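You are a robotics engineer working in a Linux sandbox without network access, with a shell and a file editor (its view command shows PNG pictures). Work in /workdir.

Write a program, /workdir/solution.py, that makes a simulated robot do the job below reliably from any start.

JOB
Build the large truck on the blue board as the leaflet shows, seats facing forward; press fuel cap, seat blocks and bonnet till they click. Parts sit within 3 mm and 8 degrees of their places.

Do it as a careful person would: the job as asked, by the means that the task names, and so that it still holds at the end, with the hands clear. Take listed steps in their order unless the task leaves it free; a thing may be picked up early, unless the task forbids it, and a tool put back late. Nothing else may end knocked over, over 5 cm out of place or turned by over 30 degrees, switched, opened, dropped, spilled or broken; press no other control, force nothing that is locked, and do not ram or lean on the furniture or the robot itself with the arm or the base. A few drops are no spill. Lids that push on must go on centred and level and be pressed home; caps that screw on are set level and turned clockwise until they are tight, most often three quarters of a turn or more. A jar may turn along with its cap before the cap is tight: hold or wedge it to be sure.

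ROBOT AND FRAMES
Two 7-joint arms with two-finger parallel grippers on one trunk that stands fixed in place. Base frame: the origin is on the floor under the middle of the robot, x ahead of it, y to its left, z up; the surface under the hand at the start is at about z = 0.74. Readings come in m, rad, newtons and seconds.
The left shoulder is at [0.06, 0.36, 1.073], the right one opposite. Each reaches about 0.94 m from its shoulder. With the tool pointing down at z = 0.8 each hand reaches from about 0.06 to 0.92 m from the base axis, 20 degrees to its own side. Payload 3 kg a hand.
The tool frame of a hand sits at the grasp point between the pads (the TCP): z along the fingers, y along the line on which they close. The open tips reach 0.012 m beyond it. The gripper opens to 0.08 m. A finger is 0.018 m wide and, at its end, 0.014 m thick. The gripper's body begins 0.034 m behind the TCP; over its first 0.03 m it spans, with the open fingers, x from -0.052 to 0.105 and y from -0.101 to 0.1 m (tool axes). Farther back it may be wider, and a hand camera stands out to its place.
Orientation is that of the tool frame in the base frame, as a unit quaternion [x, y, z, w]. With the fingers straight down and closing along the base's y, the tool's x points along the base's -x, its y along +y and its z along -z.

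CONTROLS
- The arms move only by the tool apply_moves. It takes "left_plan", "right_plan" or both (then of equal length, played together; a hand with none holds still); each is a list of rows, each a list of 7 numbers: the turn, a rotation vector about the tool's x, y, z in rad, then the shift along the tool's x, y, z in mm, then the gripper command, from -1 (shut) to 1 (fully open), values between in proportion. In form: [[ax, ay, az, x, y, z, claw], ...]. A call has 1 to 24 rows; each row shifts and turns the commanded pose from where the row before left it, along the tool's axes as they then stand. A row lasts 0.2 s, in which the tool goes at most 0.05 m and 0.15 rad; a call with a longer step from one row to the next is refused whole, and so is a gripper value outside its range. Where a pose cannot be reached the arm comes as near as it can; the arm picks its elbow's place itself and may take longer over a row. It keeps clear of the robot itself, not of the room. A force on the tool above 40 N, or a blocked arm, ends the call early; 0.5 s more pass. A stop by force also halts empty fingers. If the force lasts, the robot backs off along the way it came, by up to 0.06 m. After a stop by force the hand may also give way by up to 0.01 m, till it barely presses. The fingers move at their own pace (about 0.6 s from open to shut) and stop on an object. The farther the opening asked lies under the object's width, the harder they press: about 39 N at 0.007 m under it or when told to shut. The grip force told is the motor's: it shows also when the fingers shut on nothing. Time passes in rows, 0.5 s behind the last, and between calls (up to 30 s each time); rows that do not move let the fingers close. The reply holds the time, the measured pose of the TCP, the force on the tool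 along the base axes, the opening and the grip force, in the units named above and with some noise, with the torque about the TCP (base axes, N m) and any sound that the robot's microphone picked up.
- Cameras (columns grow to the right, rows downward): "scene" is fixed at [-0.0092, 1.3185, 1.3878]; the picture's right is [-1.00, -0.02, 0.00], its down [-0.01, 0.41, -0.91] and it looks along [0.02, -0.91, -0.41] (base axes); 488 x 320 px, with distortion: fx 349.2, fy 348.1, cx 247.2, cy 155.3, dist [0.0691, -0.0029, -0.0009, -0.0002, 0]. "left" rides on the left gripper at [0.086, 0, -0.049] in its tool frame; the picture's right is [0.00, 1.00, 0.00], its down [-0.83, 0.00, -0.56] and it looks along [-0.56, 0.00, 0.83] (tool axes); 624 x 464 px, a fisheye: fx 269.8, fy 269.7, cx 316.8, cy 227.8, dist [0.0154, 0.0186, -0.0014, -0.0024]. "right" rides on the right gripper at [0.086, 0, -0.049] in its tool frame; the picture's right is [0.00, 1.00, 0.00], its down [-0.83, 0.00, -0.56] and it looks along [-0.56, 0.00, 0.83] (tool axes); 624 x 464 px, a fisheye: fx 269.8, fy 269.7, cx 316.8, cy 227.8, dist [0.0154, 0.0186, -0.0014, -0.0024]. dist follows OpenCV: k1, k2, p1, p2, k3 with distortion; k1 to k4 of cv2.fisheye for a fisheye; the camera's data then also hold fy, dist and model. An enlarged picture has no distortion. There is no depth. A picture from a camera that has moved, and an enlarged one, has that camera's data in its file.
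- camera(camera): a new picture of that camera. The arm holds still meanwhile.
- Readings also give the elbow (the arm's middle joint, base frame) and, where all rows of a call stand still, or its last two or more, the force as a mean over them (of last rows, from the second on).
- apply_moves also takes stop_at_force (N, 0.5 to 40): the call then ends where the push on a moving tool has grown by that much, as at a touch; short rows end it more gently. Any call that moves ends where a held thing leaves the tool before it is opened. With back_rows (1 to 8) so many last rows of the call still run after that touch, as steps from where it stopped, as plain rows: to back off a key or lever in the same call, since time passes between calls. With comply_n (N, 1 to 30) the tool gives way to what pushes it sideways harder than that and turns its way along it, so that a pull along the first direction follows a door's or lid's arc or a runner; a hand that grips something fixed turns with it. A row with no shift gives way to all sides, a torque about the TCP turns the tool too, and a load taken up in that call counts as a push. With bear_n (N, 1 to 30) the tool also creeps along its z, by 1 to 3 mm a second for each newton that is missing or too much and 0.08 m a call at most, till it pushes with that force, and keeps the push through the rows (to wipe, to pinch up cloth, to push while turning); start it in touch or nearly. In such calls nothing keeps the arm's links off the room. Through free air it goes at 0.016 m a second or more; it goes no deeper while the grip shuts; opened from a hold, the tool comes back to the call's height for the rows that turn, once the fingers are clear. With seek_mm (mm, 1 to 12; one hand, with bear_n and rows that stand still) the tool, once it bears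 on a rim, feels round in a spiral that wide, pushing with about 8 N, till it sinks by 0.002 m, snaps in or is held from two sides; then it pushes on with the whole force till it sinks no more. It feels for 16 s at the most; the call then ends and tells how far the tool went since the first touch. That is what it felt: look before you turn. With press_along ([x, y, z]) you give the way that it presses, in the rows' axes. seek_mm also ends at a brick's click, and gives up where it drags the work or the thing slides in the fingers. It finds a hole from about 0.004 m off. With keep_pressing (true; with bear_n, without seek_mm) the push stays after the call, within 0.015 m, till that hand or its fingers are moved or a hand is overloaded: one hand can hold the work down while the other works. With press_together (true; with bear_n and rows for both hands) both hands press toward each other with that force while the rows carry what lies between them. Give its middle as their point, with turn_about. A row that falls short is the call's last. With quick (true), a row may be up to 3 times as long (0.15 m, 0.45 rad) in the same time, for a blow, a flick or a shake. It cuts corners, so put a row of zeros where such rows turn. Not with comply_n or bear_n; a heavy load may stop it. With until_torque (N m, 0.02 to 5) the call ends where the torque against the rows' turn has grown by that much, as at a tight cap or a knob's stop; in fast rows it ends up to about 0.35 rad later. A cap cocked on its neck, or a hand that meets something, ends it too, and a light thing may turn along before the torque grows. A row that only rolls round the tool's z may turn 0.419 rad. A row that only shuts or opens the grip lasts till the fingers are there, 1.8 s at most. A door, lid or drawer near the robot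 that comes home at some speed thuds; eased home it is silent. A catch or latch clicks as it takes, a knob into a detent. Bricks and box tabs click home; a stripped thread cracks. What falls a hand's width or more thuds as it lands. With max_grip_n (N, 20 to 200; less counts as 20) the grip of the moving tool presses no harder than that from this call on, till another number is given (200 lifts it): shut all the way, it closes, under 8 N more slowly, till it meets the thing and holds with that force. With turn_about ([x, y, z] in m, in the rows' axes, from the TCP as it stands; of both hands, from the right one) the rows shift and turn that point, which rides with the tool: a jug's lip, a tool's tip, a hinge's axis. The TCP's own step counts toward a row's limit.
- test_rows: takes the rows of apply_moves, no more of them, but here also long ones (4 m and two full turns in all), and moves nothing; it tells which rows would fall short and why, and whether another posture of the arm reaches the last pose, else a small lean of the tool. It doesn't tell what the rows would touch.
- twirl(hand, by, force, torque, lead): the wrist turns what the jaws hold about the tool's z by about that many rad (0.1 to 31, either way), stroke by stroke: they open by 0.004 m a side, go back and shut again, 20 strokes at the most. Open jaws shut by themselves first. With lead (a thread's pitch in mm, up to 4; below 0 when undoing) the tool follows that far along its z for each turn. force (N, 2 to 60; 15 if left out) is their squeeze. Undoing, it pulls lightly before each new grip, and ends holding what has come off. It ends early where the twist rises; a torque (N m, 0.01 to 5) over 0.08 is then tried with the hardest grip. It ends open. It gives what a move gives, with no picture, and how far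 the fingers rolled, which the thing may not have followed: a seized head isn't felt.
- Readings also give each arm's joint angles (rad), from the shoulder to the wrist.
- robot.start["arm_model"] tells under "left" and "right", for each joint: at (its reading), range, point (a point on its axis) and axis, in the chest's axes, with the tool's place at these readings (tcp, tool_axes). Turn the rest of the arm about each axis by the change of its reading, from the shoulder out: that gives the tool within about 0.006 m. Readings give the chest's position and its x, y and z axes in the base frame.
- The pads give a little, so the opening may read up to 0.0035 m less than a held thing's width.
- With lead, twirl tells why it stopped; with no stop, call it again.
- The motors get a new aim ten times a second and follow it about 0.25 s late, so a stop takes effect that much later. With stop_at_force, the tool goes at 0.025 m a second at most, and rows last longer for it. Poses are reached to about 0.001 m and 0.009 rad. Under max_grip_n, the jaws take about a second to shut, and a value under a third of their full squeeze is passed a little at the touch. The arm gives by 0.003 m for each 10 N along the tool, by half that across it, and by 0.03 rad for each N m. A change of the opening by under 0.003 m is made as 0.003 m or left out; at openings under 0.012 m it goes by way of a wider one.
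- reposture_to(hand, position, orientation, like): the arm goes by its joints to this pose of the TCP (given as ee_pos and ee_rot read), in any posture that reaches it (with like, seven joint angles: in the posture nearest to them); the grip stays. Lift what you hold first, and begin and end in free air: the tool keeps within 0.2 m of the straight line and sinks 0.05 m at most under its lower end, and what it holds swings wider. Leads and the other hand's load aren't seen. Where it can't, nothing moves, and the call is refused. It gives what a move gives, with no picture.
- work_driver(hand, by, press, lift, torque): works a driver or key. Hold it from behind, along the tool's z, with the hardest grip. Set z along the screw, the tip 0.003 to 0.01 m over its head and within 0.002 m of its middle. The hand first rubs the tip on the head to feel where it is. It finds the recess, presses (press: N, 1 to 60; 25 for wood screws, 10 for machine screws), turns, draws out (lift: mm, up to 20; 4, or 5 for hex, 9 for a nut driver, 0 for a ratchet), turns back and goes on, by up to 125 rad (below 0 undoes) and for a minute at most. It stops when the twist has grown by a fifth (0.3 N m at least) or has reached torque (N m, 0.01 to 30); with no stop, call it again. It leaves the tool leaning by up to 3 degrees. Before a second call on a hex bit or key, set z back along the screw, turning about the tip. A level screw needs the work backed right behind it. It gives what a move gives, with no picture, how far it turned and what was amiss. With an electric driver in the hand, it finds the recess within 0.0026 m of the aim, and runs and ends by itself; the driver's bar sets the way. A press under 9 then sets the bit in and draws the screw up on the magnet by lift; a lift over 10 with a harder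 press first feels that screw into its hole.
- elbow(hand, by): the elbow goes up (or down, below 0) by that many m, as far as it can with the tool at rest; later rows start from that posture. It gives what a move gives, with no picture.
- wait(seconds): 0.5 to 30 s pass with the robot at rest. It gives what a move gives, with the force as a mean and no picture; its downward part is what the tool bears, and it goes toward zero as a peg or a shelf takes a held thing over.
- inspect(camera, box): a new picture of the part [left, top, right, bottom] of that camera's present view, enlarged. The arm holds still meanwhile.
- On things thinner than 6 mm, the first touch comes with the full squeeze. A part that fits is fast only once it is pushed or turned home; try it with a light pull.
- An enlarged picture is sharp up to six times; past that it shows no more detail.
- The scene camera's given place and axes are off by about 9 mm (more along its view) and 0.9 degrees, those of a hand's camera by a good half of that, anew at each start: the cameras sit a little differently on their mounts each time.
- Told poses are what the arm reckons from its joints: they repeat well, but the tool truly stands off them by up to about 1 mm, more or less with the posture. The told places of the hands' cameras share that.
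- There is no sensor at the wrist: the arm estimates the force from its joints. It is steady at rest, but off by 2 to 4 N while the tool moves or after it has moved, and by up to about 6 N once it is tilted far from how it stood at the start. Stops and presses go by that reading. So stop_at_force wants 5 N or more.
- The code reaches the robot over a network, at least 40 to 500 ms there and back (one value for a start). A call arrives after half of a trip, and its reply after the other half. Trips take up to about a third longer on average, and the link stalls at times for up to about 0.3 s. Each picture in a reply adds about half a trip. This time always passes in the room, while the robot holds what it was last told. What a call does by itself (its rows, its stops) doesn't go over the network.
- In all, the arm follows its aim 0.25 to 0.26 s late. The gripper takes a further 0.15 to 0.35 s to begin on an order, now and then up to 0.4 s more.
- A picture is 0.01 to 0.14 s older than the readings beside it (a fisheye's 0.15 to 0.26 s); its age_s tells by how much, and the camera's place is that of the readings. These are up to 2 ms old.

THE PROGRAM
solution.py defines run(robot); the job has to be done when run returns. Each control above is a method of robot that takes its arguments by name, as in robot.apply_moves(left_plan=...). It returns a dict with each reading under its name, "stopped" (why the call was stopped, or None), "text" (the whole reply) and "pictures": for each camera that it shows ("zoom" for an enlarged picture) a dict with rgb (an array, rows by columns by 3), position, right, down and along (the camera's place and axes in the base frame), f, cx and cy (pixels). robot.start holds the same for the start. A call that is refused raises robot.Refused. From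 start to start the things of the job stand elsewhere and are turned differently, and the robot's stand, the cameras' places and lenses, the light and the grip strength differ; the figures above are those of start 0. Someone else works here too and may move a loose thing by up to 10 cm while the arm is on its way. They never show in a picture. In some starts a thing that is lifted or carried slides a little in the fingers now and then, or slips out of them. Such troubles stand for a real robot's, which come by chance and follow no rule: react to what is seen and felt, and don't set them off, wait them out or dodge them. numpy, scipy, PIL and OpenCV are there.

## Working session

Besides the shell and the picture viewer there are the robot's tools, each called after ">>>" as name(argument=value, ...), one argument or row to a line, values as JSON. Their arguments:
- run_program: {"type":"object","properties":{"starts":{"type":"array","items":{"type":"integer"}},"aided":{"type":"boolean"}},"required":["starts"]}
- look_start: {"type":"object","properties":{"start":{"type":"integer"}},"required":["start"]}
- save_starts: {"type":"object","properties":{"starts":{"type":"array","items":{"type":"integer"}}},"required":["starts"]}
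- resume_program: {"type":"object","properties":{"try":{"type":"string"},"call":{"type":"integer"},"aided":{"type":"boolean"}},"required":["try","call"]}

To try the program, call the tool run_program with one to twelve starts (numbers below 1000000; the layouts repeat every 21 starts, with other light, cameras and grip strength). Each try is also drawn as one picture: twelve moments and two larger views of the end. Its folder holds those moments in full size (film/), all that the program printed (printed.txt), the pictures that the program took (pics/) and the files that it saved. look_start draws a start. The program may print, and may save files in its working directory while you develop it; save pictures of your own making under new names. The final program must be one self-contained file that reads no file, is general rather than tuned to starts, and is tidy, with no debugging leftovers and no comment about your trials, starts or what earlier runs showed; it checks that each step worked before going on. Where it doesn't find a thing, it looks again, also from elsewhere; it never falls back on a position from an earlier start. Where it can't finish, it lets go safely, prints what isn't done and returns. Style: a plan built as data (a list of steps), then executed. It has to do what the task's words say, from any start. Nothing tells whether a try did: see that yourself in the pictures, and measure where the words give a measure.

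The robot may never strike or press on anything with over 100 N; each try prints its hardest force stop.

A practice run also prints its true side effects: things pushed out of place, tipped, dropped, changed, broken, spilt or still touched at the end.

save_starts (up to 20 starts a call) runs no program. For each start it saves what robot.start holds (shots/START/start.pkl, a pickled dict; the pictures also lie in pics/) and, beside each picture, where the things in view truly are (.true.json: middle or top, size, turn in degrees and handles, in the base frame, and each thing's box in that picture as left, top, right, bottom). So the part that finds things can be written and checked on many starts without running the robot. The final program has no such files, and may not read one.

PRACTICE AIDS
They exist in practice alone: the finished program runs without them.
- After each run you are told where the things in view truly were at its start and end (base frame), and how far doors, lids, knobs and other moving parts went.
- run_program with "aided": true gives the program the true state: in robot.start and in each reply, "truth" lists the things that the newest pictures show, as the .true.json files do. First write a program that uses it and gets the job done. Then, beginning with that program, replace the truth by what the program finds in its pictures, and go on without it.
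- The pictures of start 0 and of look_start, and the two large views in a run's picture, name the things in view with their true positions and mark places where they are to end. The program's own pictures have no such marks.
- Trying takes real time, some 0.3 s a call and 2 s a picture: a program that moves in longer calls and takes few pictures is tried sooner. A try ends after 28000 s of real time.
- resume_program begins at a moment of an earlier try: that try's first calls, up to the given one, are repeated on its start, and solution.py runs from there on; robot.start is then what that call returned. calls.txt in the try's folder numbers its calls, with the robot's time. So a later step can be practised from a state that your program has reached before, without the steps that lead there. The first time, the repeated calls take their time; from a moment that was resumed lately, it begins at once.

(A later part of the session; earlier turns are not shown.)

View /tmp/s20.png

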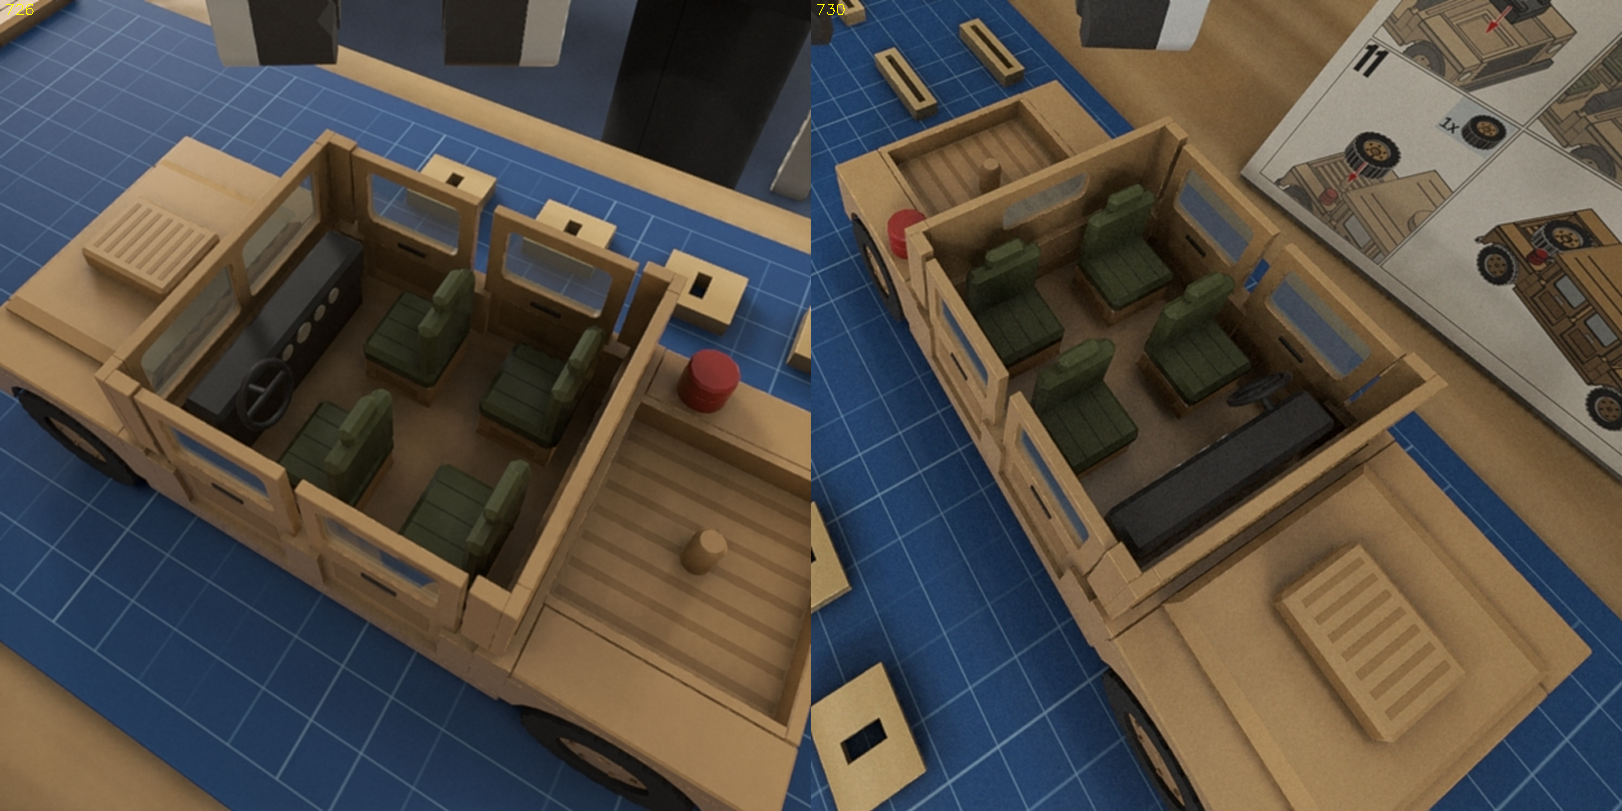

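>>> run_program(
  starts=[631,717,803,889,975,1060],
)

```text
start 631: the program ran to its end; ended at 1598 s after 755 calls; force stops 0; side effects: none; picture: runs/036_start631/film.png
truly, at the start (base frame, m): black dashboard middle [0.435, 0.29, 0.772], turned 149.0 degrees; green truck seat middle [0.239, 0.246, 0.755], turned 161.0 degrees; green truck seat middle [0.618, 0.166, 0.755], turned -174.0 degrees; green truck seat middle [0.234, 0.193, 0.755], turned 167.0 degrees; green truck seat middle [0.411, -0.135, 0.765], turned -12.0 degrees; grey engine block middle [0.588, -0.098, 0.754], turned -20.0 degrees; truck windscreen middle [0.355, 0.446, 0.774], turned -90.0 degrees; cab back panel middle [0.355, 0.359, 0.774], turned -90.0 degrees; cab door panel middle [0.55, 0.42, 0.781], turned -90.0 degrees; cab door panel middle [0.55, 0.31, 0.781], turned -90.0 degrees; cab door panel middle [0.485, 0.42, 0.781], turned -90.0 degrees; cab door panel middle [0.485, 0.31, 0.781], turned -90.0 degrees; cab roof middle [0.333, -0.298, 0.756], turned -22.0 degrees; large spare tyre middle [0.485, -0.332, 0.755], turned -173.0 degrees; slotted seat block middle [0.583, 0.082, 0.754], turned 88.0 degrees; slotted seat block middle [0.324, -0.062, 0.754], turned -29.0 degrees
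truly, at the end (base frame, m): black dashboard middle [0.466, 0.021, 0.804], turned -90.0 degrees; green truck seat middle [0.438, 0.103, 0.813], turned -90.0 degrees; green truck seat middle [0.494, 0.055, 0.813], turned -90.0 degrees; green truck seat middle [0.438, 0.055, 0.813], turned -90.0 degrees; green truck seat middle [0.494, 0.103, 0.813], turned -90.0 degrees; grey engine block middle [0.466, -0.041, 0.8], turned 90.0 degrees; truck windscreen middle [0.466, 0.004, 0.822], turned -90.0 degrees; cab back panel middle [0.466, 0.126, 0.822], turned -90.0 degrees; cab door panel middle [0.523, 0.037, 0.813], turned -90.0 degrees; cab door panel middle [0.408, 0.037, 0.813], turned -90.0 degrees; cab door panel middle [0.524, 0.093, 0.813], turned -90.0 degrees; cab door panel middle [0.409, 0.093, 0.813], turned -90.0 degrees; cab roof middle [0.466, 0.065, 0.856], turned 90.0 degrees; large spare tyre middle [0.466, 0.172, 0.809], turned -79.0 degrees; red fuel cap middle [0.415, 0.153, 0.818], turned 78.0 degrees; slotted seat block middle [0.438, 0.055, 0.786], turned 90.0 degrees
The truck is built.

start 717: the program ran to its end; ended at 1707 s after 768 calls; force stops 0; side effects: none; picture: runs/036_start717/film.png
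truly, at the start (base frame, m): black dashboard middle [0.433, 0.506, 0.77], turned -136.0 degrees; green truck seat middle [0.346, 0.246, 0.768], turned 105.0 degrees; green truck seat middle [0.51, 0.247, 0.76], turned 13.0 degrees; green truck seat middle [0.522, 0.174, 0.76], turned 105.0 degrees; green truck seat middle [0.268, 0.048, 0.773], turned -143.0 degrees; grey engine block middle [0.426, -0.184, 0.754], turned 11.0 degrees; truck windscreen middle [0.305, 0.446, 0.774], turned -90.0 degrees; cab back panel middle [0.305, 0.359, 0.774], turned -90.0 degrees; cab door panel middle [0.5, 0.42, 0.781], turned -90.0 degrees; cab door panel middle [0.5, 0.31, 0.781], turned -90.0 degrees; cab door panel middle [0.435, 0.42, 0.781], turned -90.0 degrees; cab door panel middle [0.435, 0.31, 0.781], turned -90.0 degrees; cab roof middle [0.302, -0.273, 0.756], turned -90.0 degrees; large spare tyre middle [0.432, -0.368, 0.755], turned -2.0 degrees; red fuel cap middle [0.231, 0.161, 0.752], turned 79.0 degrees; slotted seat block middle [0.449, -0.288, 0.754], turned 162.0 degrees
truly, at the end (base frame, m): black dashboard middle [0.415, 0.019, 0.804], turned -90.0 degrees; green truck seat middle [0.386, 0.101, 0.813], turned -90.0 degrees; green truck seat middle [0.443, 0.053, 0.813], turned -90.0 degrees; green truck seat middle [0.386, 0.053, 0.813], turned -90.0 degrees; green truck seat middle [0.442, 0.101, 0.813], turned -90.0 degrees; grey engine block middle [0.415, -0.043, 0.8], turned -89.0 degrees; truck windscreen middle [0.415, 0.001, 0.822], turned -90.0 degrees; cab back panel middle [0.414, 0.124, 0.822], turned -90.0 degrees; cab door panel middle [0.472, 0.035, 0.813], turned -90.0 degrees; cab door panel middle [0.357, 0.09, 0.813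], turned -90.0 degrees; cab door panel middle [0.472, 0.091, 0.813], turned 90.0 degrees; cab door panel middle [0.357, 0.035, 0.813], turned -90.0 degrees; cab roof middle [0.415, 0.062, 0.856], turned 90.0 degrees; large spare tyre middle [0.414, 0.17, 0.809], turned 46.0 degrees; red fuel cap middle [0.363, 0.151, 0.818], turned -43.0 degrees; slotted seat block middle [0.387, 0.053, 0.786], turned 91.0 degrees
engine: the right hand was stopped: stopped in row 12 (right hand): the held thing left the tool; the commanded pose is now the measured one
The truck is built.

start 803: the program ran to its end; ended at 1408 s after 688 calls; force stops 0; side effects: none; picture: runs/036_start803/film.png
truly, at the start (base frame, m): black dashboard middle [0.26, 0.149, 0.767], turned -174.0 degrees; green truck seat middle [0.33, 0.11, 0.771], turned -7.0 degrees; green truck seat middle [0.593, -0.048, 0.76], turned 19.0 degrees; green truck seat middle [0.28, 0.044, 0.765], turned -155.0 degrees; green truck seat middle [0.277, -0.1, 0.76], turned 159.0 degrees; grey engine block middle [0.545, -0.284, 0.754], turned 152.0 degrees; truck windscreen middle [0.355, 0.296, 0.774], turned -90.0 degrees; cab back panel middle [0.355, 0.209, 0.774], turned -90.0 degrees; cab door panel middle [0.55, 0.27, 0.781], turned -90.0 degrees; cab door panel middle [0.55, 0.16, 0.781], turned -90.0 degrees; cab door panel middle [0.485, 0.27, 0.781], turned -90.0 degrees; cab door panel middle [0.485, 0.16, 0.781], turned -90.0 degrees; cab roof middle [0.36, -0.514, 0.756], turned -79.0 degrees; large spare tyre middle [0.49, -0.466, 0.755], turned 127.0 degrees; red fuel cap middle [0.57, -0.123, 0.752], turned 45.0 degrees; slotted seat block middle [0.354, -0.388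, 0.754], turned -179.0 degrees
truly, at the end (base frame, m): black dashboard middle [0.465, -0.129, 0.804], turned -90.0 degrees; green truck seat middle [0.493, -0.047, 0.813], turned -90.0 degrees; green truck seat middle [0.493, -0.095, 0.813], turned -90.0 degrees; green truck seat middle [0.437, -0.047, 0.813], turned -90.0 degrees; green truck seat middle [0.437, -0.095, 0.813], turned -90.0 degrees; grey engine block middle [0.465, -0.191, 0.8], turned 90.0 degrees; truck windscreen middle [0.465, -0.146, 0.822], turned -90.0 degrees; cab back panel middle [0.465, -0.024, 0.822], turned -90.0 degrees; cab door panel middle [0.523, -0.057, 0.813], turned -90.0 degrees; cab door panel middle [0.408, -0.057, 0.813], turned -90.0 degrees; cab door panel middle [0.523, -0.113, 0.813], turned -90.0 degrees; cab door panel middle [0.408, -0.113, 0.813], turned -90.0 degrees; cab roof middle [0.465, -0.084, 0.856], turned -90.0 degrees; large spare tyre middle [0.465, 0.022, 0.809], turned -140.0 degrees; red fuel cap middle [0.414, 0.003, 0.818], turned 58.0 degrees; slotted seat block middle [0.493, -0.047, 0.786], turned 90.0 degrees
The truck is built.

start 889: the program ran to its end; ended at 5078 s after 1809 calls; force stops 0; side effects: none; picture: runs/036_start889/film.png
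truly, at the start (base frame, m): black dashboard middle [0.588, 0.142, 0.772], turned -172.0 degrees; green truck seat middle [0.364, -0.139, 0.76], turned -71.0 degrees; green truck seat middle [0.383, 0.262, 0.768], turned -106.0 degrees; green truck seat middle [0.273, -0.184, 0.765], turned 69.0 degrees; green truck seat middle [0.417, -0.279, 0.767], turned 15.0 degrees; grey engine block middle [0.608, -0.36, 0.752], turned 96.0 degrees; truck windscreen middle [0.355, 0.297, 0.773], turned -90.0 degrees; cab back panel middle [0.355, 0.209, 0.774], turned -90.0 degrees; cab door panel middle [0.55, 0.27, 0.781], turned -90.0 degrees; cab door panel middle [0.55, 0.16, 0.781], turned -90.0 degrees; cab door panel middle [0.485, 0.27, 0.781], turned -90.0 degrees; cab door panel middle [0.485, 0.16, 0.781], turned -90.0 degrees; cab roof middle [0.346, -0.468, 0.756], turned -73.0 degrees; large spare tyre middle [0.557, -0.451, 0.755], turned 110.0 degrees; red fuel cap middle [0.251, -0.323, 0.747], turned -137.0 degrees; slotted seat block middle [0.381, -0.347, 0.754], turned -179.0 degrees
truly, at the end (base frame, m): black dashboard middle [0.466, -0.391, 0.756], turned -86.0 degrees; green truck seat middle [0.364, -0.139, 0.76], turned -73.0 degrees; green truck seat middle [0.383, 0.262, 0.768], turned -106.0 degrees; green truck seat middle [0.271, -0.188, 0.76], turned 156.0 degrees; green truck seat middle [0.405, -0.283, 0.76], turned 15.0 degrees; grey engine block middle [0.608, -0.36, 0.752], turned 96.0 degrees; truck windscreen middle [0.355, 0.297, 0.773], turned -90.0 degrees; cab back panel middle [0.355, 0.209, 0.774], turned -90.0 degrees; cab door panel middle [0.55, 0.27, 0.781], turned -90.0 degrees; cab door panel middle [0.55, 0.16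, 0.781], turned -90.0 degrees; cab door panel middle [0.485, 0.27, 0.781], turned -90.0 degrees; cab door panel middle [0.485, 0.16, 0.781], turned -90.0 degrees; cab roof middle [0.346, -0.468, 0.756], turned -73.0 degrees; large spare tyre middle [0.557, -0.451, 0.755], turned 110.0 degrees; red fuel cap middle [0.414, 0.003, 0.818], turned -146.0 degrees; slotted seat block middle [0.493, -0.095, 0.786], turned 90.0 degrees
fuel cap: there is no way to bring the fuel cap to its place
fuel cap: there is no way to bring the fuel cap to its place
fuel cap: there is no way to bring the fuel cap to its place
fuel cap: there is no way to bring the fuel cap to its place
fuel cap: the bonnet slipped out of the fingers
fuel cap: there is no way to bring the fuel cap to its place
fuel cap: there is no way to bring the fuel cap to its place
fuel cap: there is no way to bring the fuel cap to its place
dashboard: the dashboard slipped out of the fingers
dashboard: the dashboard was not where it had been
dashboard: there is no way to bring the dashboard to its place
dashboard: there is no way to bring the dashboard to its place
dashboard: there is no way to bring the dashboard to its place
dashboard: there is no way to bring the dashboard to its place
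dashboard: there is no way to bring the dashboard to its place
dashboard: there is no way to bring the dashboard to its place
dashboard: there is no way to bring the dashboard to its place
dashboard: there is no way to bring the dashboard to its place
dashboard: there is no way to bring the dashboard to its place
dashboard: the right hand was stopped: stopped in row 4 (right hand): the held thing left the tool; the commanded pose is now the measured one
withdrawing: the right hand was stopped: stopped in row 2 (right hand): the force on the tool changed by as much as was asked; the commanded pose now lies on the row's line, as far along as the tool got
Not done: dashboard, seat, seat, seat, seat, engine, bonnet, back panel, windscreen, door, door, door, door, roof, spare tyre

start 975: the program ran to its end; ended at 1519 s after 741 calls; force stops 1, the hardest at 40 N; side effects: none; picture: runs/036_start975/film.png
truly, at the start (base frame, m): black dashboard middle [0.332, 0.264, 0.772], turned 100.0 degrees; green truck seat middle [0.467, 0.267, 0.765], turned 9.0 degrees; green truck seat middle [0.609, 0.203, 0.764], turned -75.0 degrees; green truck seat middle [0.482, -0.178, 0.76], turned -147.0 degrees; green truck seat middle [0.308, 0.041, 0.759], turned 180.0 degrees; grey engine block middle [0.532, -0.208, 0.754], turned -24.0 degrees; truck windscreen middle [0.405, 0.396, 0.774], turned -90.0 degrees; cab back panel middle [0.405, 0.309, 0.774], turned -90.0 degrees; cab door panel middle [0.6, 0.37, 0.781], turned -90.0 degrees; cab door panel middle [0.6, 0.26, 0.781], turned -90.0 degrees; cab door panel middle [0.535, 0.37, 0.781], turned -90.0 degrees; cab door panel middle [0.535, 0.26, 0.781], turned -90.0 degrees; cab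 roof middle [0.402, -0.323, 0.756], turned -90.0 degrees; large spare tyre middle [0.516, -0.363, 0.755], turned 178.0 degrees; red fuel cap middle [0.4, 0.057, 0.752], turned 38.0 degrees; slotted seat block middle [0.578, -0.312, 0.754], turned -119.0 degrees
truly, at the end (base frame, m): black dashboard middle [0.515, -0.029, 0.804], turned -90.0 degrees; green truck seat middle [0.543, 0.053, 0.813], turned -90.0 degrees; green truck seat middle [0.487, 0.053, 0.813], turned -90.0 degrees; green truck seat middle [0.543, 0.005, 0.813], turned -90.0 degrees; green truck seat middle [0.488, 0.005, 0.813], turned -90.0 degrees; grey engine block middle [0.516, -0.091, 0.8], turned -90.0 degrees; truck windscreen middle [0.515, -0.046, 0.822], turned -90.0 degrees; cab back panel middle [0.516, 0.076, 0.822], turned -90.0 degrees; cab door panel middle [0.573, -0.013, 0.813], turned -90.0 degrees; cab door panel middle [0.458, -0.013, 0.813], turned -90.0 degrees; cab door panel middle [0.573, 0.043, 0.813], turned -90.0 degrees; cab door panel middle [0.458, 0.043, 0.813], turned -90.0 degrees; cab roof middle [0.516, 0.016, 0.856], turned -90.0 degrees; large spare tyre middle [0.515, 0.122, 0.809], turned -110.0 degrees; red fuel cap middle [0.464, 0.103, 0.818], turned -146.0 degrees; slotted seat block middle [0.543, 0.053, 0.786], turned -90.0 degrees
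The truck is built.

start 1060: the program ran to its end; ended at 1520 s after 711 calls; force stops 0; side effects: none; picture: runs/036_start1060/film.png
truly, at the start (base frame, m): black dashboard middle [0.478, 0.25, 0.772], turned 95.0 degrees; green truck seat middle [0.665, 0.237, 0.76], turned -17.0 degrees; green truck seat middle [0.385, 0.185, 0.755], turned 166.0 degrees; green truck seat middle [0.436, 0.081, 0.771], turned -123.0 degrees; green truck seat middle [0.523, 0.144, 0.768], turned 164.0 degrees; grey engine block middle [0.733, -0.377, 0.753], turned -126.0 degrees; truck windscreen middle [0.505, 0.446, 0.774], turned -90.0 degrees; cab back panel middle [0.505, 0.359, 0.774], turned -90.0 degrees; cab door panel middle [0.7, 0.42, 0.781], turned -90.0 degrees; cab door panel middle [0.7, 0.31, 0.781], turned -90.0 degrees; cab door panel middle [0.635, 0.42, 0.781], turned -90.0 degrees; cab door panel middle [0.635, 0.31, 0.781], turned -90.0 degrees; cab roof middle [0.473, -0.345, 0.756], turned -107.0 degrees; large spare tyre middle [0.658, -0.3, 0.755], turned 180.0 degrees; red fuel cap middle [0.61, -0.204, 0.752], turned 25.0 degrees; slotted seat block middle [0.516, -0.056, 0.754], turned -82.0 degrees
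truly, at the end (base frame, m): black dashboard middle [0.615, 0.021, 0.804], turned -90.0 degrees; green truck seat middle [0.643, 0.055, 0.813], turned -90.0 degrees; green truck seat middle [0.587, 0.055, 0.813], turned -90.0 degrees; green truck seat middle [0.643, 0.103, 0.813], turned -90.0 degrees; green truck seat middle [0.587, 0.103, 0.813], turned -90.0 degrees; grey engine block middle [0.615, -0.042, 0.8], turned -90.0 degrees; truck windscreen middle [0.615, 0.004, 0.822], turned -90.0 degrees; cab back panel middle [0.615, 0.126, 0.822], turned -90.0 degrees; cab door panel middle [0.672, 0.037, 0.813], turned -90.0 degrees; cab door panel middle [0.557, 0.037, 0.813], turned -90.0 degrees; cab door panel middle [0.672, 0.092, 0.813], turned -90.0 degrees; cab door panel middle [0.557, 0.093, 0.813], turned -90.0 degrees; cab roof middle [0.615, 0.064, 0.856], turned 90.0 degrees; large spare tyre middle [0.615, 0.172, 0.809], turned -95.0 degrees; red fuel cap middle [0.564, 0.153, 0.818], turned -76.0 degrees; slotted seat block middle [0.643, 0.055, 0.786], turned 90.0 degrees
The truck is built.
```

```bash
cd /workdir; md5sum solution.py; wc -l src/*.py; ls dev; wc -l runs/036_start889/calls.txt; ls runs/036_start889/pics | wc -l
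```

```text
c10d8a5a6d7bd25c931452a2f4ceaddb  solution.py
   269 src/a_geometry.py
   119 src/b_models.py
   275 src/c_vision.py
   271 src/d_arms.py
   319 src/e_scene.py
   141 src/f_setup.py
   268 src/g_search.py
   334 src/h_grasps.py
   416 src/i_skills.py
   182 src/j_plan.py
  2594 total
base.py
build.py
cal0.py
cal1.py
cal2.py
drift.py
drop_hook.py
ed.py
f.sh
found0.pkl
found1.pkl
found2.pkl
found3.pkl
found4.pkl
found5.pkl
found6.pkl
found7.pkl
found8.pkl
found9.pkl
jj.py
lg.sh
lib.py
lint.py
m0.py
m1.py
main_drop.py
main_exp.py
main_push.py
main_survey.py
mk_replay.py
mv.py
obs.py
ortho.py
poses.pkl
rec.py
rp.py
rv.py
sheet.py
st.sh
sv.py
t_absent.py
t_alike.py
t_cal.py
t_cal2.py
t_cal3.py
t_cal4.py
t_find.py
t_leaf.py
t_loc.py
t_lost.py
t_mc.py
t_plan.py
t_review.py
t_target.py
tri.py
tri2.py
tri3.py
v.py
x0.npy
x1.npy
x1l.npy
zz.py
1809 runs/036_start889/calls.txt
706
```

View /workdir/runs/036_start889/film.png

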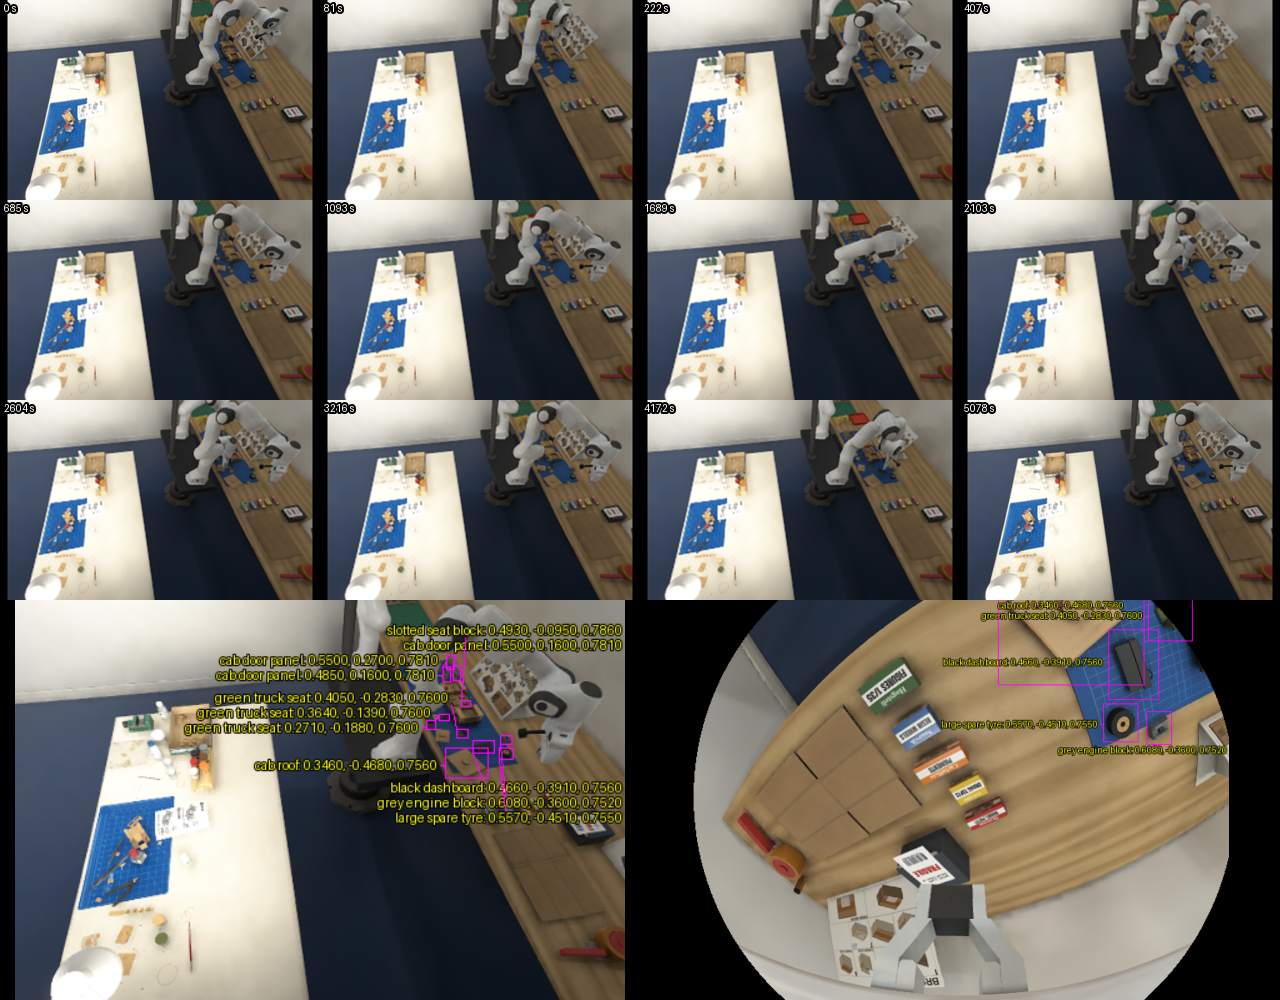

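```bash
cd /workdir; cp solution.py final_034.py; cp -r src src_034; cat src/h_grasps.py
```

```text
# ---------------------------------------------------------------- choosing a grasp

ROUND_KINDS = ("fuel cap", "spare tyre", "roof")
APPROACH_GAP, RELEASE_GAP, NARROWEST = 7 * MM, 4 * MM, 14 * MM
STANDOFF, RUN_UP, MOST_LEAN = 35 * MM, 100 * MM, np.radians(70)
SHUT_TIPS = layers((8, 13.5, 10), (9.5, 25, -21))
MEETING_SPOTS = [(0, -110), (230, -30), (-200, -30), (0, 60)]
TOOL_AXES = [np.array([(-side, 0, 0), (0, 0, 1), (0, side, 0)]) for side in SIDES]


def pinches(shape, view):
    """Grasps that come in along the y of a frame and close along its z, as (point, width, cost)."""
    under, top, first = shape.raster(inverse(view))
    middle = round(moved(inverse(view), shape.centre)[0] / MM) - first[0]
    for x in range(middle % 4, len(top), 4):
        strip, pad = slice(max(0, x - 10), x + 11), slice(max(0, x - 8), x + 9)
        start = np.isfinite(top[strip]).any(0).argmax()
        for tip in start + np.array([4, 6, 8, 10, 13, 16, 20, 25]):
            low, high = under[strip, :tip + 1].min(), top[strip, :tip + 1].max()
            touch = np.argwhere((under[pad, :tip] < low + 0.35 * MM) & (top[pad, :tip] > high - 0.35 * MM))
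            touch = touch[touch[:, 1] > tip - 21] + [pad.start, 0]
            if len(touch) >= 12 and high - low < FULL_OPENING - APPROACH_GAP:
                contact = moved(view, np.r_[(touch.mean(0) + first) * MM, (low + high) / 2])
                cost = (4 / norm(touch.std(0))) ** 2 + ((touch[:, 0].mean() - x) / 6) ** 2
                cost += (5 / (tip - touch[:, 1].min())) ** 2
                cost += (norm((contact - shape.centre)[:2]) / (16 * MM)) ** 2
                yield np.r_[(first + [x, tip]) * MM - [0, TIP], (low + high) / 2], high - low, cost


@functools.lru_cache(None)
def grasps(kind):
    """The tool's poses on a part that hold it firmly; for each the width, a cost and the number of its rotation."""
    shape, found = SHAPES[kind], []
    axes = [at(yaw=yaw, roll=90) for yaw in range(0, 180, 15 if kind in ROUND_KINDS else 90)] + [at()]
    for number, view in enumerate(axis @ spin for axis in axes for spin in SPINS):
        for point, width, cost in pinches(shape, view):
            for flip, rotation in enumerate(TOOL_AXES):
                pose = view @ frame(point, rotation)
                if cost < 6 and PALM.distance(moved(inverse(pose), shape.hull_points)).min() > 5 * MM:
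                    found.append((pose, width, cost, 2 * number + flip))
    return [np.array(column) for column in zip(*found)]


def gape_for(width):
    """The opening with which the fingers come in; it is wider for a thin panel, which may lean."""
    return np.where(width < THIN, 20 * MM, np.maximum(NARROWEST, width + APPROACH_GAP))


def stance_costs(relief, poses, openings):
    """How much the tool leans and how tight it is for the hand to come and go; infinite where it cannot."""
    lean = np.arccos(np.clip(-poses[:, 2, 2], -1, 1))
    costs = np.where(lean < MOST_LEAN, (lean / 0.8) ** 2, np.inf)
    for chunk in np.array_split(np.flatnonzero(np.isfinite(costs)), 1 + len(poses) // 1000):
        fingers = finger_points(np.maximum(openings[chunk], NARROWEST * (openings[chunk] > 0)))
        finger_room = np.min([relief.room(moved(backed(poses[chunk], way), fingers)) for way in (0, 0.012, 0.024)], 0)
        palm_room = np.min([relief.room(moved(backed(poses[chunk], way), PALM_POINTS)) for way in (0, STANDOFF)], 0)
        costs[chunk] += np.interp(finger_room, [1, 2, 4, 8], [2.0, 0.8, 0.2, 0], left=np.inf)
        costs[chunk] += np.interp(palm_room, [4, 8, 20], [2.5, 0.8, 0], left=np.inf)
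    return costs


def reach_costs(scene, relief, arm, poses):
    """How awkward it is for an arm to work at poses and to draw back from them."""
    joints, awkward = arm.solve(np.vstack([poses, shifted(backed(poses, STANDOFF), 0.04 * UP)]))
    awkward[~scene.arm_is_clear(arm, joints, relief)] = np.inf
    return awkward.reshape(2, -1).max(0) + 4 * np.maximum(0, -arm.side * poses[:, 1, 3])


def cheapest(costs, count, groups=None, each=1):
    """The numbers of the lowest finite costs, best first, with only so many from each group."""
    order = np.argsort(costs)[:np.isfinite(costs).sum()]
    if groups is not None:
        by_group = np.argsort(groups[order], kind="stable")
        members = groups[order][by_group]
        order = order[np.sort(by_group[np.arange(len(order)) - np.searchsorted(members, members) < each])]
    return order[:count]


@dataclass
class Grip:
    """An arm's hold on a part: the tool's pose in the part's frame, the width held and what a skew adds to it."""
    arm: Arm
    grasp: np.ndarray
    width: float
    extra: float = 0.0

    @property
    def gape(self):
        return float(gape_for(self.width)) + self.extra


@dataclass
class Move:
    """A way to take a part to a target pose: in one grip, or in two with a pose where it changes hands."""
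    part: Part
    target: np.ndarray
    cost: float
    grips: list
    meeting: np.ndarray = None


def direct_moves(scene, relief, part, pick_costs, targets):
    poses, widths, _, rotations = grasps(part.kind)
    usable = np.flatnonzero(np.isfinite(pick_costs))
    target, grasp = np.repeat(np.arange(len(targets)), len(usable)), np.tile(usable, len(targets))
    costs = pick_costs[grasp] + stance_costs(relief, targets[target] @ poses[grasp], widths[grasp] + RELEASE_GAP)
    order = cheapest(costs, 300, 1000 * target + rotations[grasp])
    for arm in scene.arms if len(order) else ():
        total = costs[order] + sum(reach_costs(scene, relief, arm, ends @ poses[grasp[order]])
                                   for ends in (part.pose, targets[target[order]]))
        best = order[total.argmin()]
        yield Move(part, targets[target[best]], total.min(), [Grip(arm, poses[grasp[best]], widths[grasp[best]])])


def share_part(grip, poses, widths):
    """Which of some grasps leave room for a hand that has the part already, as one comes and the other goes."""
    fits = poses[:, :3, 2] @ grip.grasp[:3, 2] < 0.55
    fingers = finger_points(widths + APPROACH_GAP / 2)[:, ::3]
    palms = np.broadcast_to(PALM_POINTS[::2], (len(poses), *PALM_POINTS[::2].shape))
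    for going, coming in ((0, 0), (0, 0.02), (0.02, 0), (0, 0.05), (0.05, 0)):
        for points, margin in ((fingers, 3 * MM), (palms, 8 * MM)):
            for shape, pose in hand_bodies(backed(grip.grasp, going), grip.width + APPROACH_GAP / 2)[::-1]:
                placed = moved(inverse(pose) @ backed(poses[fits], coming), points[fits])
                fits[fits] = shape.distance(placed).min(1) > margin
    return fits


def meeting_pose(scene, relief, part, grips):
    """The best pose in the air for a part to change hands at, and its cost."""
    first, second = (grip.grasp[:3, 2] for grip in sorted(grips, key=lambda grip: grip.arm.side))
    level = Rotation.align_vectors([(0, 1, 0), -UP], [unit(first - second), unit(first + second + 1e-6)], [100, 1])[0]
    rotations = np.array([at(yaw=yaw, pitch=pitch)[:3, :3] for yaw in (-40, -20, 0, 20, 40)
                          for pitch in range(-90, 91, 30)]) @ level.as_matrix()
    centres = moved(scene.site, np.array([(x, y, z) for x, y in MEETING_SPOTS for z in (150, 200)]) * MM)
    meetings = frame(centres[:, None] - rotations @ part.shape.centre, rotations).reshape(-1, 4, 4)
    floor = scene.site[2, 3]
    costs = 8 * (meetings[:, 2, 3] - floor) + 2 * (relief.height(meetings[:, :3, 3]) > floor + 0.025)
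    links = []
    for grip in grips:
        poses = meetings @ grip.grasp
        costs += np.where(relief.room(moved(poses, PALM_POINTS[::3])) < 20, np.inf, (1 + poses[:, 2, 2]) ** 2)
        joints, awkward = grip.arm.solve(np.vstack([poses, backed(poses, RUN_UP + 20 * MM)]))
        awkward[~scene.arm_is_clear(grip.arm, joints, relief)] = np.inf
        joints, drawn_back = np.split(joints, 2)
        costs += np.where(np.abs(joints - drawn_back).max(1) < 1.2, awkward.reshape(2, -1).max(0), np.inf)
        links.append(grip.arm.links(joints))
    costs[norm(links[0][:, :, None] - links[1][:, None]).min((1, 2)) < 2 * LINK_RADIUS + 0.05] = np.inf
    return meetings[costs.argmin()], costs.min()


def passing_moves(scene, relief, part, offers, target):
    """Moves that begin with one of some (cost, grip) offers of one arm and end in the other hand."""
    poses, widths, costs, rotations = grasps(part.kind)
    costs = costs + stance_costs(relief, target @ poses, widths + RELEASE_GAP)
    places, pairs = cheapest(costs, 200, rotations, 8), {}
    if not offers or not len(places):
        return
    taker = offers[0][1].arm.other
    costs = costs[places] + reach_costs(scene, relief, taker, target @ poses[places])
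    for cost, grip in offers:
        fits = cost + costs < sorted([np.inf] * 6 + [total for total, _ in pairs.values()])[5]
        fits[fits] = share_part(grip, poses[places[fits]], widths[places[fits]])
        for k in cheapest(np.where(fits, costs, np.inf), 3, rotations[places]):
            turns = grip.grasp[:3, :3].tobytes(), rotations[places[k]]
            if cost + costs[k] < pairs.get(turns, [np.inf])[0]:
                pairs[turns] = cost + costs[k], [grip, Grip(taker, poses[places[k]], widths[places[k]])]
    for total, grips in sorted(pairs.values(), key=lambda pair: pair[0])[:6]:
        meeting, cost = meeting_pose(scene, relief, part, grips)
        yield Move(part, target, total + cost, grips, meeting)


def best_of(moves):
    return min((move for move in moves if np.isfinite(move.cost)), key=lambda move: move.cost, default=None)


def best_move(scene, part, places):
    """The best way to take a lying part to any of some places on the truck; None if there is none."""
    poses, widths, costs, rotations = grasps(part.kind)
    relief, targets = scene.relief(part), scene.truck @ places
    costs = costs + stance_costs(relief, part.pose @ poses, gape_for(widths))
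    moves, picks = list(direct_moves(scene, relief, part, costs, targets)), cheapest(costs, 150, rotations, 8)
    if len(picks) and all(move.cost > 10 for move in moves):
        for arm in scene.arms:
            totals = costs[picks] + reach_costs(scene, relief, arm, part.pose @ poses[picks])
            offers = [(totals[k], Grip(arm, poses[picks[k]], widths[picks[k]])) for k in cheapest(totals, len(picks))]
            moves += passing_moves(scene, relief, part, offers, targets[0])
    return best_of(moves)


def onward_move(scene, arm, places):
    """The best way to go on with a part as it is held now; each failure speaks more for a new grip."""
    grip, relief, targets = Grip(arm, inverse(arm.hold), arm.width), scene.relief(), scene.truck @ places
    costs = stance_costs(relief, targets @ grip.grasp, np.full(len(targets), arm.width + RELEASE_GAP))
    costs += reach_costs(scene, relief, arm, targets @ grip.grasp) + 3 * arm.load.failures
    return best_of([Move(arm.load, targets[costs.argmin()], costs.min(), [grip]),
                    *passing_moves(scene, relief, arm.load, [(3, grip)], targets[0])])


def steep_grasps(part, each):
    """The numbers of the best grasps that come from above, with so many for each rotation."""
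    poses, _, costs, rotations = grasps(part.kind)
    return cheapest(np.where((part.pose @ poses)[:, 2, 2] < -0.65, costs, np.inf), 20 * each, rotations, each)


def any_grip(scene, part, ignored=None):
    """The best grip for just lifting a part, with the fingers askew if there is no other room; else None."""
    (poses, widths, costs, rotations), steep = grasps(part.kind), steep_grasps(part, 60)
    reliefs, choices = (scene.relief(part, ignored), scene.relief(ignored)), [(np.inf, None)]
    for yaw, roll in sorted(itertools.product((0, -12, 12, -25, 25), (0, -8, 8, -16, 16)), key=norm):
        skew, penalty, relief = at(yaw=yaw, roll=roll), norm((yaw, roll)) / 5, reliefs[bool(yaw or roll)]
        if penalty < min(cost for cost, _ in choices):
            extras = np.tan(np.radians([abs(yaw), abs(roll)])) @ [21 * MM, 26 * MM]
            extras = extras + widths[steep] * (1 / skew[1, 1] - 1)
            openings, tools = gape_for(widths[steep]) + extras, part.pose @ poses[steep] @ skew
            totals = penalty + costs[steep] + stance_costs(relief, tools, openings)
            totals[openings >= FULL_OPENING] = np.inf
            best = cheapest(totals, 40, rotations[steep])
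            for arm in scene.arms if len(best) else ():
                reached = totals[best] + reach_costs(scene, relief, arm, tools[best])
                k = best[reached.argmin()]
                choices.append((reached.min(), Grip(arm, poses[steep[k]] @ skew, widths[steep[k]], extras[k])))
    return min(choices, key=lambda choice: choice[0])[1]


def way_from_under(scene, arm):
    """The shortest free level shift that leaves nothing over a held part; None if it needs none or has none."""
    body, hand = moved(arm.load_pose, arm.load.shape.hull_points), moved(arm.pose, finger_points(arm.opening))
    things, relief = [(shape, inverse(pose)) for shape, pose in scene.obstacles(arm.load)], scene.relief()

    def is_covered(shift):
        places = [(shape, moved(back, body + shift), moved(back, 100 * UP)) for shape, back in things]
        return any(shape.hides(near[shape.distance(near) > 3 * MM], sky, 2.5 * MM).any() for shape, near, sky in places)

    def inside(shift):
        return np.any([shape.distance(moved(back, body + shift)) < -MM for shape, back in things], 0).mean()

    ways, caught = [spin[:3, 0] for spin in SPINS] if is_covered(0) else [], inside(0) + 0.01
    for distance in np.arange(4, 50, 4) * MM:
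        ways = [way for way in ways if inside(distance * way) < caught and relief.room(hand + distance * way)]
        for way in ways:
            if not is_covered(distance * way):
                return distance * way
    return None


def free_slides(scene, part):
    """The level shifts, one for each direction, that a part can slide by and then be grasped, with their costs."""
    (poses, widths, costs, _), steep, relief = grasps(part.kind), steep_grasps(part, 12), scene.relief(part)
    level = part.pose[:3, np.abs(part.pose[2, :3]).argmin()]
    openings = gape_for(widths[steep]) + 6 * MM
    for spin in SPINS:
        shifts = np.arange(0, 0.101, 0.01)[:, None] * unit(spin[:3, :3] @ level * [1, 1, 0])
        body = moved(shifted(part.pose, shifts), part.shape.skin)
        blocked = (relief.height(body) > body[..., 2] + 2 * MM).mean(1)
        outside = BOARD.distance(moved(inverse(scene.site), np.r_[part.centre[:2], scene.site[2, 3]] + shifts))
        free = np.logical_and.accumulate(blocked < blocked[0] + 0.004) & (outside < max(5 * MM, outside[0]))
        shifts = shifts[free][2:]
        stances = [stance_costs(relief, shifted(part.pose, shift) @ poses[steep], openings) for shift in shifts]
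        totals = [(costs[steep] + stance).min() + 20 * norm(shift) for shift, stance in zip(shifts, stances)]
        if np.isfinite(totals).any():
            yield shifts[np.argmin(totals)], min(totals)


def first_touch(part, tools, direction):
    """How far the shut fingers go from some poses until they meet a part, and how badly they would push it there."""
    every = max(1, len(part.shape.skin) // 1000)
    points, normals = moved(part.pose, part.shape.skin[::every]), part.shape.skin_normals[::every] @ part.pose[:3, :3].T
    falls = (direction @ tools[:, :3, :3] @ SHUT_TIPS.planes[:, :3].T)[:, None]
    crossing = SHUT_TIPS.heights(moved(inverse(tools), points)) / np.where(np.abs(falls) < 1e-6, 1e-6, falls)
    enters, leaves = np.where(falls > -1e-6, crossing, -1).max(-1), np.where(falls > -1e-6, 1, crossing).min(-1)
    ways = np.where(enters < leaves, enters, np.inf)
    patch = ways <= ways.min(1, keepdims=True) + 2.5 * MM
    patch = patch / patch.sum(1, keepdims=True)
    facing = unit(patch @ normals * [1, 1, 0]) @ -direction
    aside = (patch @ points - points.mean(0)) @ np.cross(UP, direction)
    return ways.min(1), 30 * (1 - facing) + (aside / (4 * MM)) ** 2


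def best_push(scene, part):
    """An arm, and the first and last pose of its shut fingers, to push a part to where it can be grasped; else None."""
    whole, rest, fingers = scene.relief(), scene.relief(part), finger_points(0.0)
    body, choices = moved(part.pose, part.shape.skin), [(np.inf, None)]
    floor, top = np.percentile(body[:, 2], (0, 90))
    levels = np.arange(floor + 2 * MM, max(top - 3 * MM, floor + 3 * MM), 4 * MM)
    tips = np.array([(*body.mean(0)[:2], level) for level in levels])
    for shift, cost in free_slides(scene, part):
        direction, heading = unit(shift), np.degrees(np.arctan2(shift[1], shift[0]))
        rotations = np.array([pointing(heading + yaw, pitch)
                              for yaw in range(0, 360, 90) for pitch in (0, -15, 15, -30, 30)])
        lowest = TIP * rotations[..., 2] * [1, 1, 0] + (rotations[:, 2] @ fingers.T).min(1)[:, None] * UP
        middles = frame(tips[:, None] - lowest, rotations).reshape(-1, 4, 4)
        backs = -np.arange(0, part.shape.radius + 0.04, 2 * MM)[:, None] * direction
        free = [whole.room(moved(shifted(middles, back), fingers)) >= 2 for back in backs]
        firsts = shifted(middles, backs[np.argmax(free, 0)])
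        run_ups, totals = first_touch(part, firsts, direction)
        usable = (run_ups > 0) & (run_ups < 0.03)
        firsts, ways = firsts[usable], shift + run_ups[usable, None] * direction
        totals = cost + totals[usable] + 60 * (firsts[:, 2, 3] - floor)
        path = [shifted(firsts, share * ways) for share in np.linspace(0, 1, 6)]
        totals += np.max([stance_costs(rest, poses, np.zeros(len(poses))) for poses in path], 0)
        best = cheapest(totals, 20)
        for arm in scene.arms if len(best) else ():
            ends = firsts[best], shifted(firsts[best], ways[best])
            reached = totals[best] + sum(reach_costs(scene, rest, arm, poses) for poses in ends)
            choices.append((reached.min(), (arm, *(poses[reached.argmin()] for poses in ends))))
    log("best push", min(choice[0] for choice in choices))  #dev
    return min(choices, key=lambda choice: choice[0])[1]


def free_place(scene, arm):
    """A pose on the board, well away from everything, to lay down what a hand holds; None if there is none.

    A panel is given room to fall over.
    """
    relief, shape, floor = scene.relief(), arm.load.shape, scene.site[2, 3]
    spots = moved(scene.site, np.array([(x, y, 0) for x in range(-400, 401, 10) for y in range(-170, 101, 10)]) * MM)
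    flats = ((relief.heights < floor + level).astype(np.uint8) for level in (3 * MM, 50 * MM))
    low, tall = (cv2.distanceTransform(flat, cv2.DIST_L2, 3).ravel()[relief.cells(spots)] for flat in flats)
    spare = np.minimum(low, moved(inverse(scene.site), spots)[:, 1] / MM - TABLE_EDGE) - shape.radius / MM
    wanted = 90 if arm.load.kind in STAND_POSES else 25
    costs = np.where(spare > 0, 0.1 * np.maximum(0, wanted - spare) + 0.04 * np.maximum(0, 125 - tall), np.inf)
    best = cheapest(costs, 30, (spots[:, :2] // 0.04 @ [100, 1]).astype(int))
    if not len(best):
        return None
    spins = np.array(SPINS[::2])[:, :3, :3]
    rotations = np.vstack([spins @ arm.load_pose[:3, :3], spins @ DOWN @ arm.hold[:3, :3]])
    centres = spots[best, None] - ((shape.corners - shape.centre) @ rotations[:, 2].T).min(0)[:, None] * UP
    places = frame(centres - rotations @ shape.centre, rotations).reshape(-1, 4, 4)
    tools = shifted(places, 2 * MM * UP) @ inverse(arm.hold)
    costs = (costs[best, None] + np.repeat([0, 4], len(spins))).ravel() + reach_costs(scene, relief, arm, tools)
    costs += stance_costs(relief, tools, np.full(len(tools), arm.opening + 2 * APPROACH_GAP))
    return places[costs.argmin()] if np.isfinite(costs.min()) else None
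```

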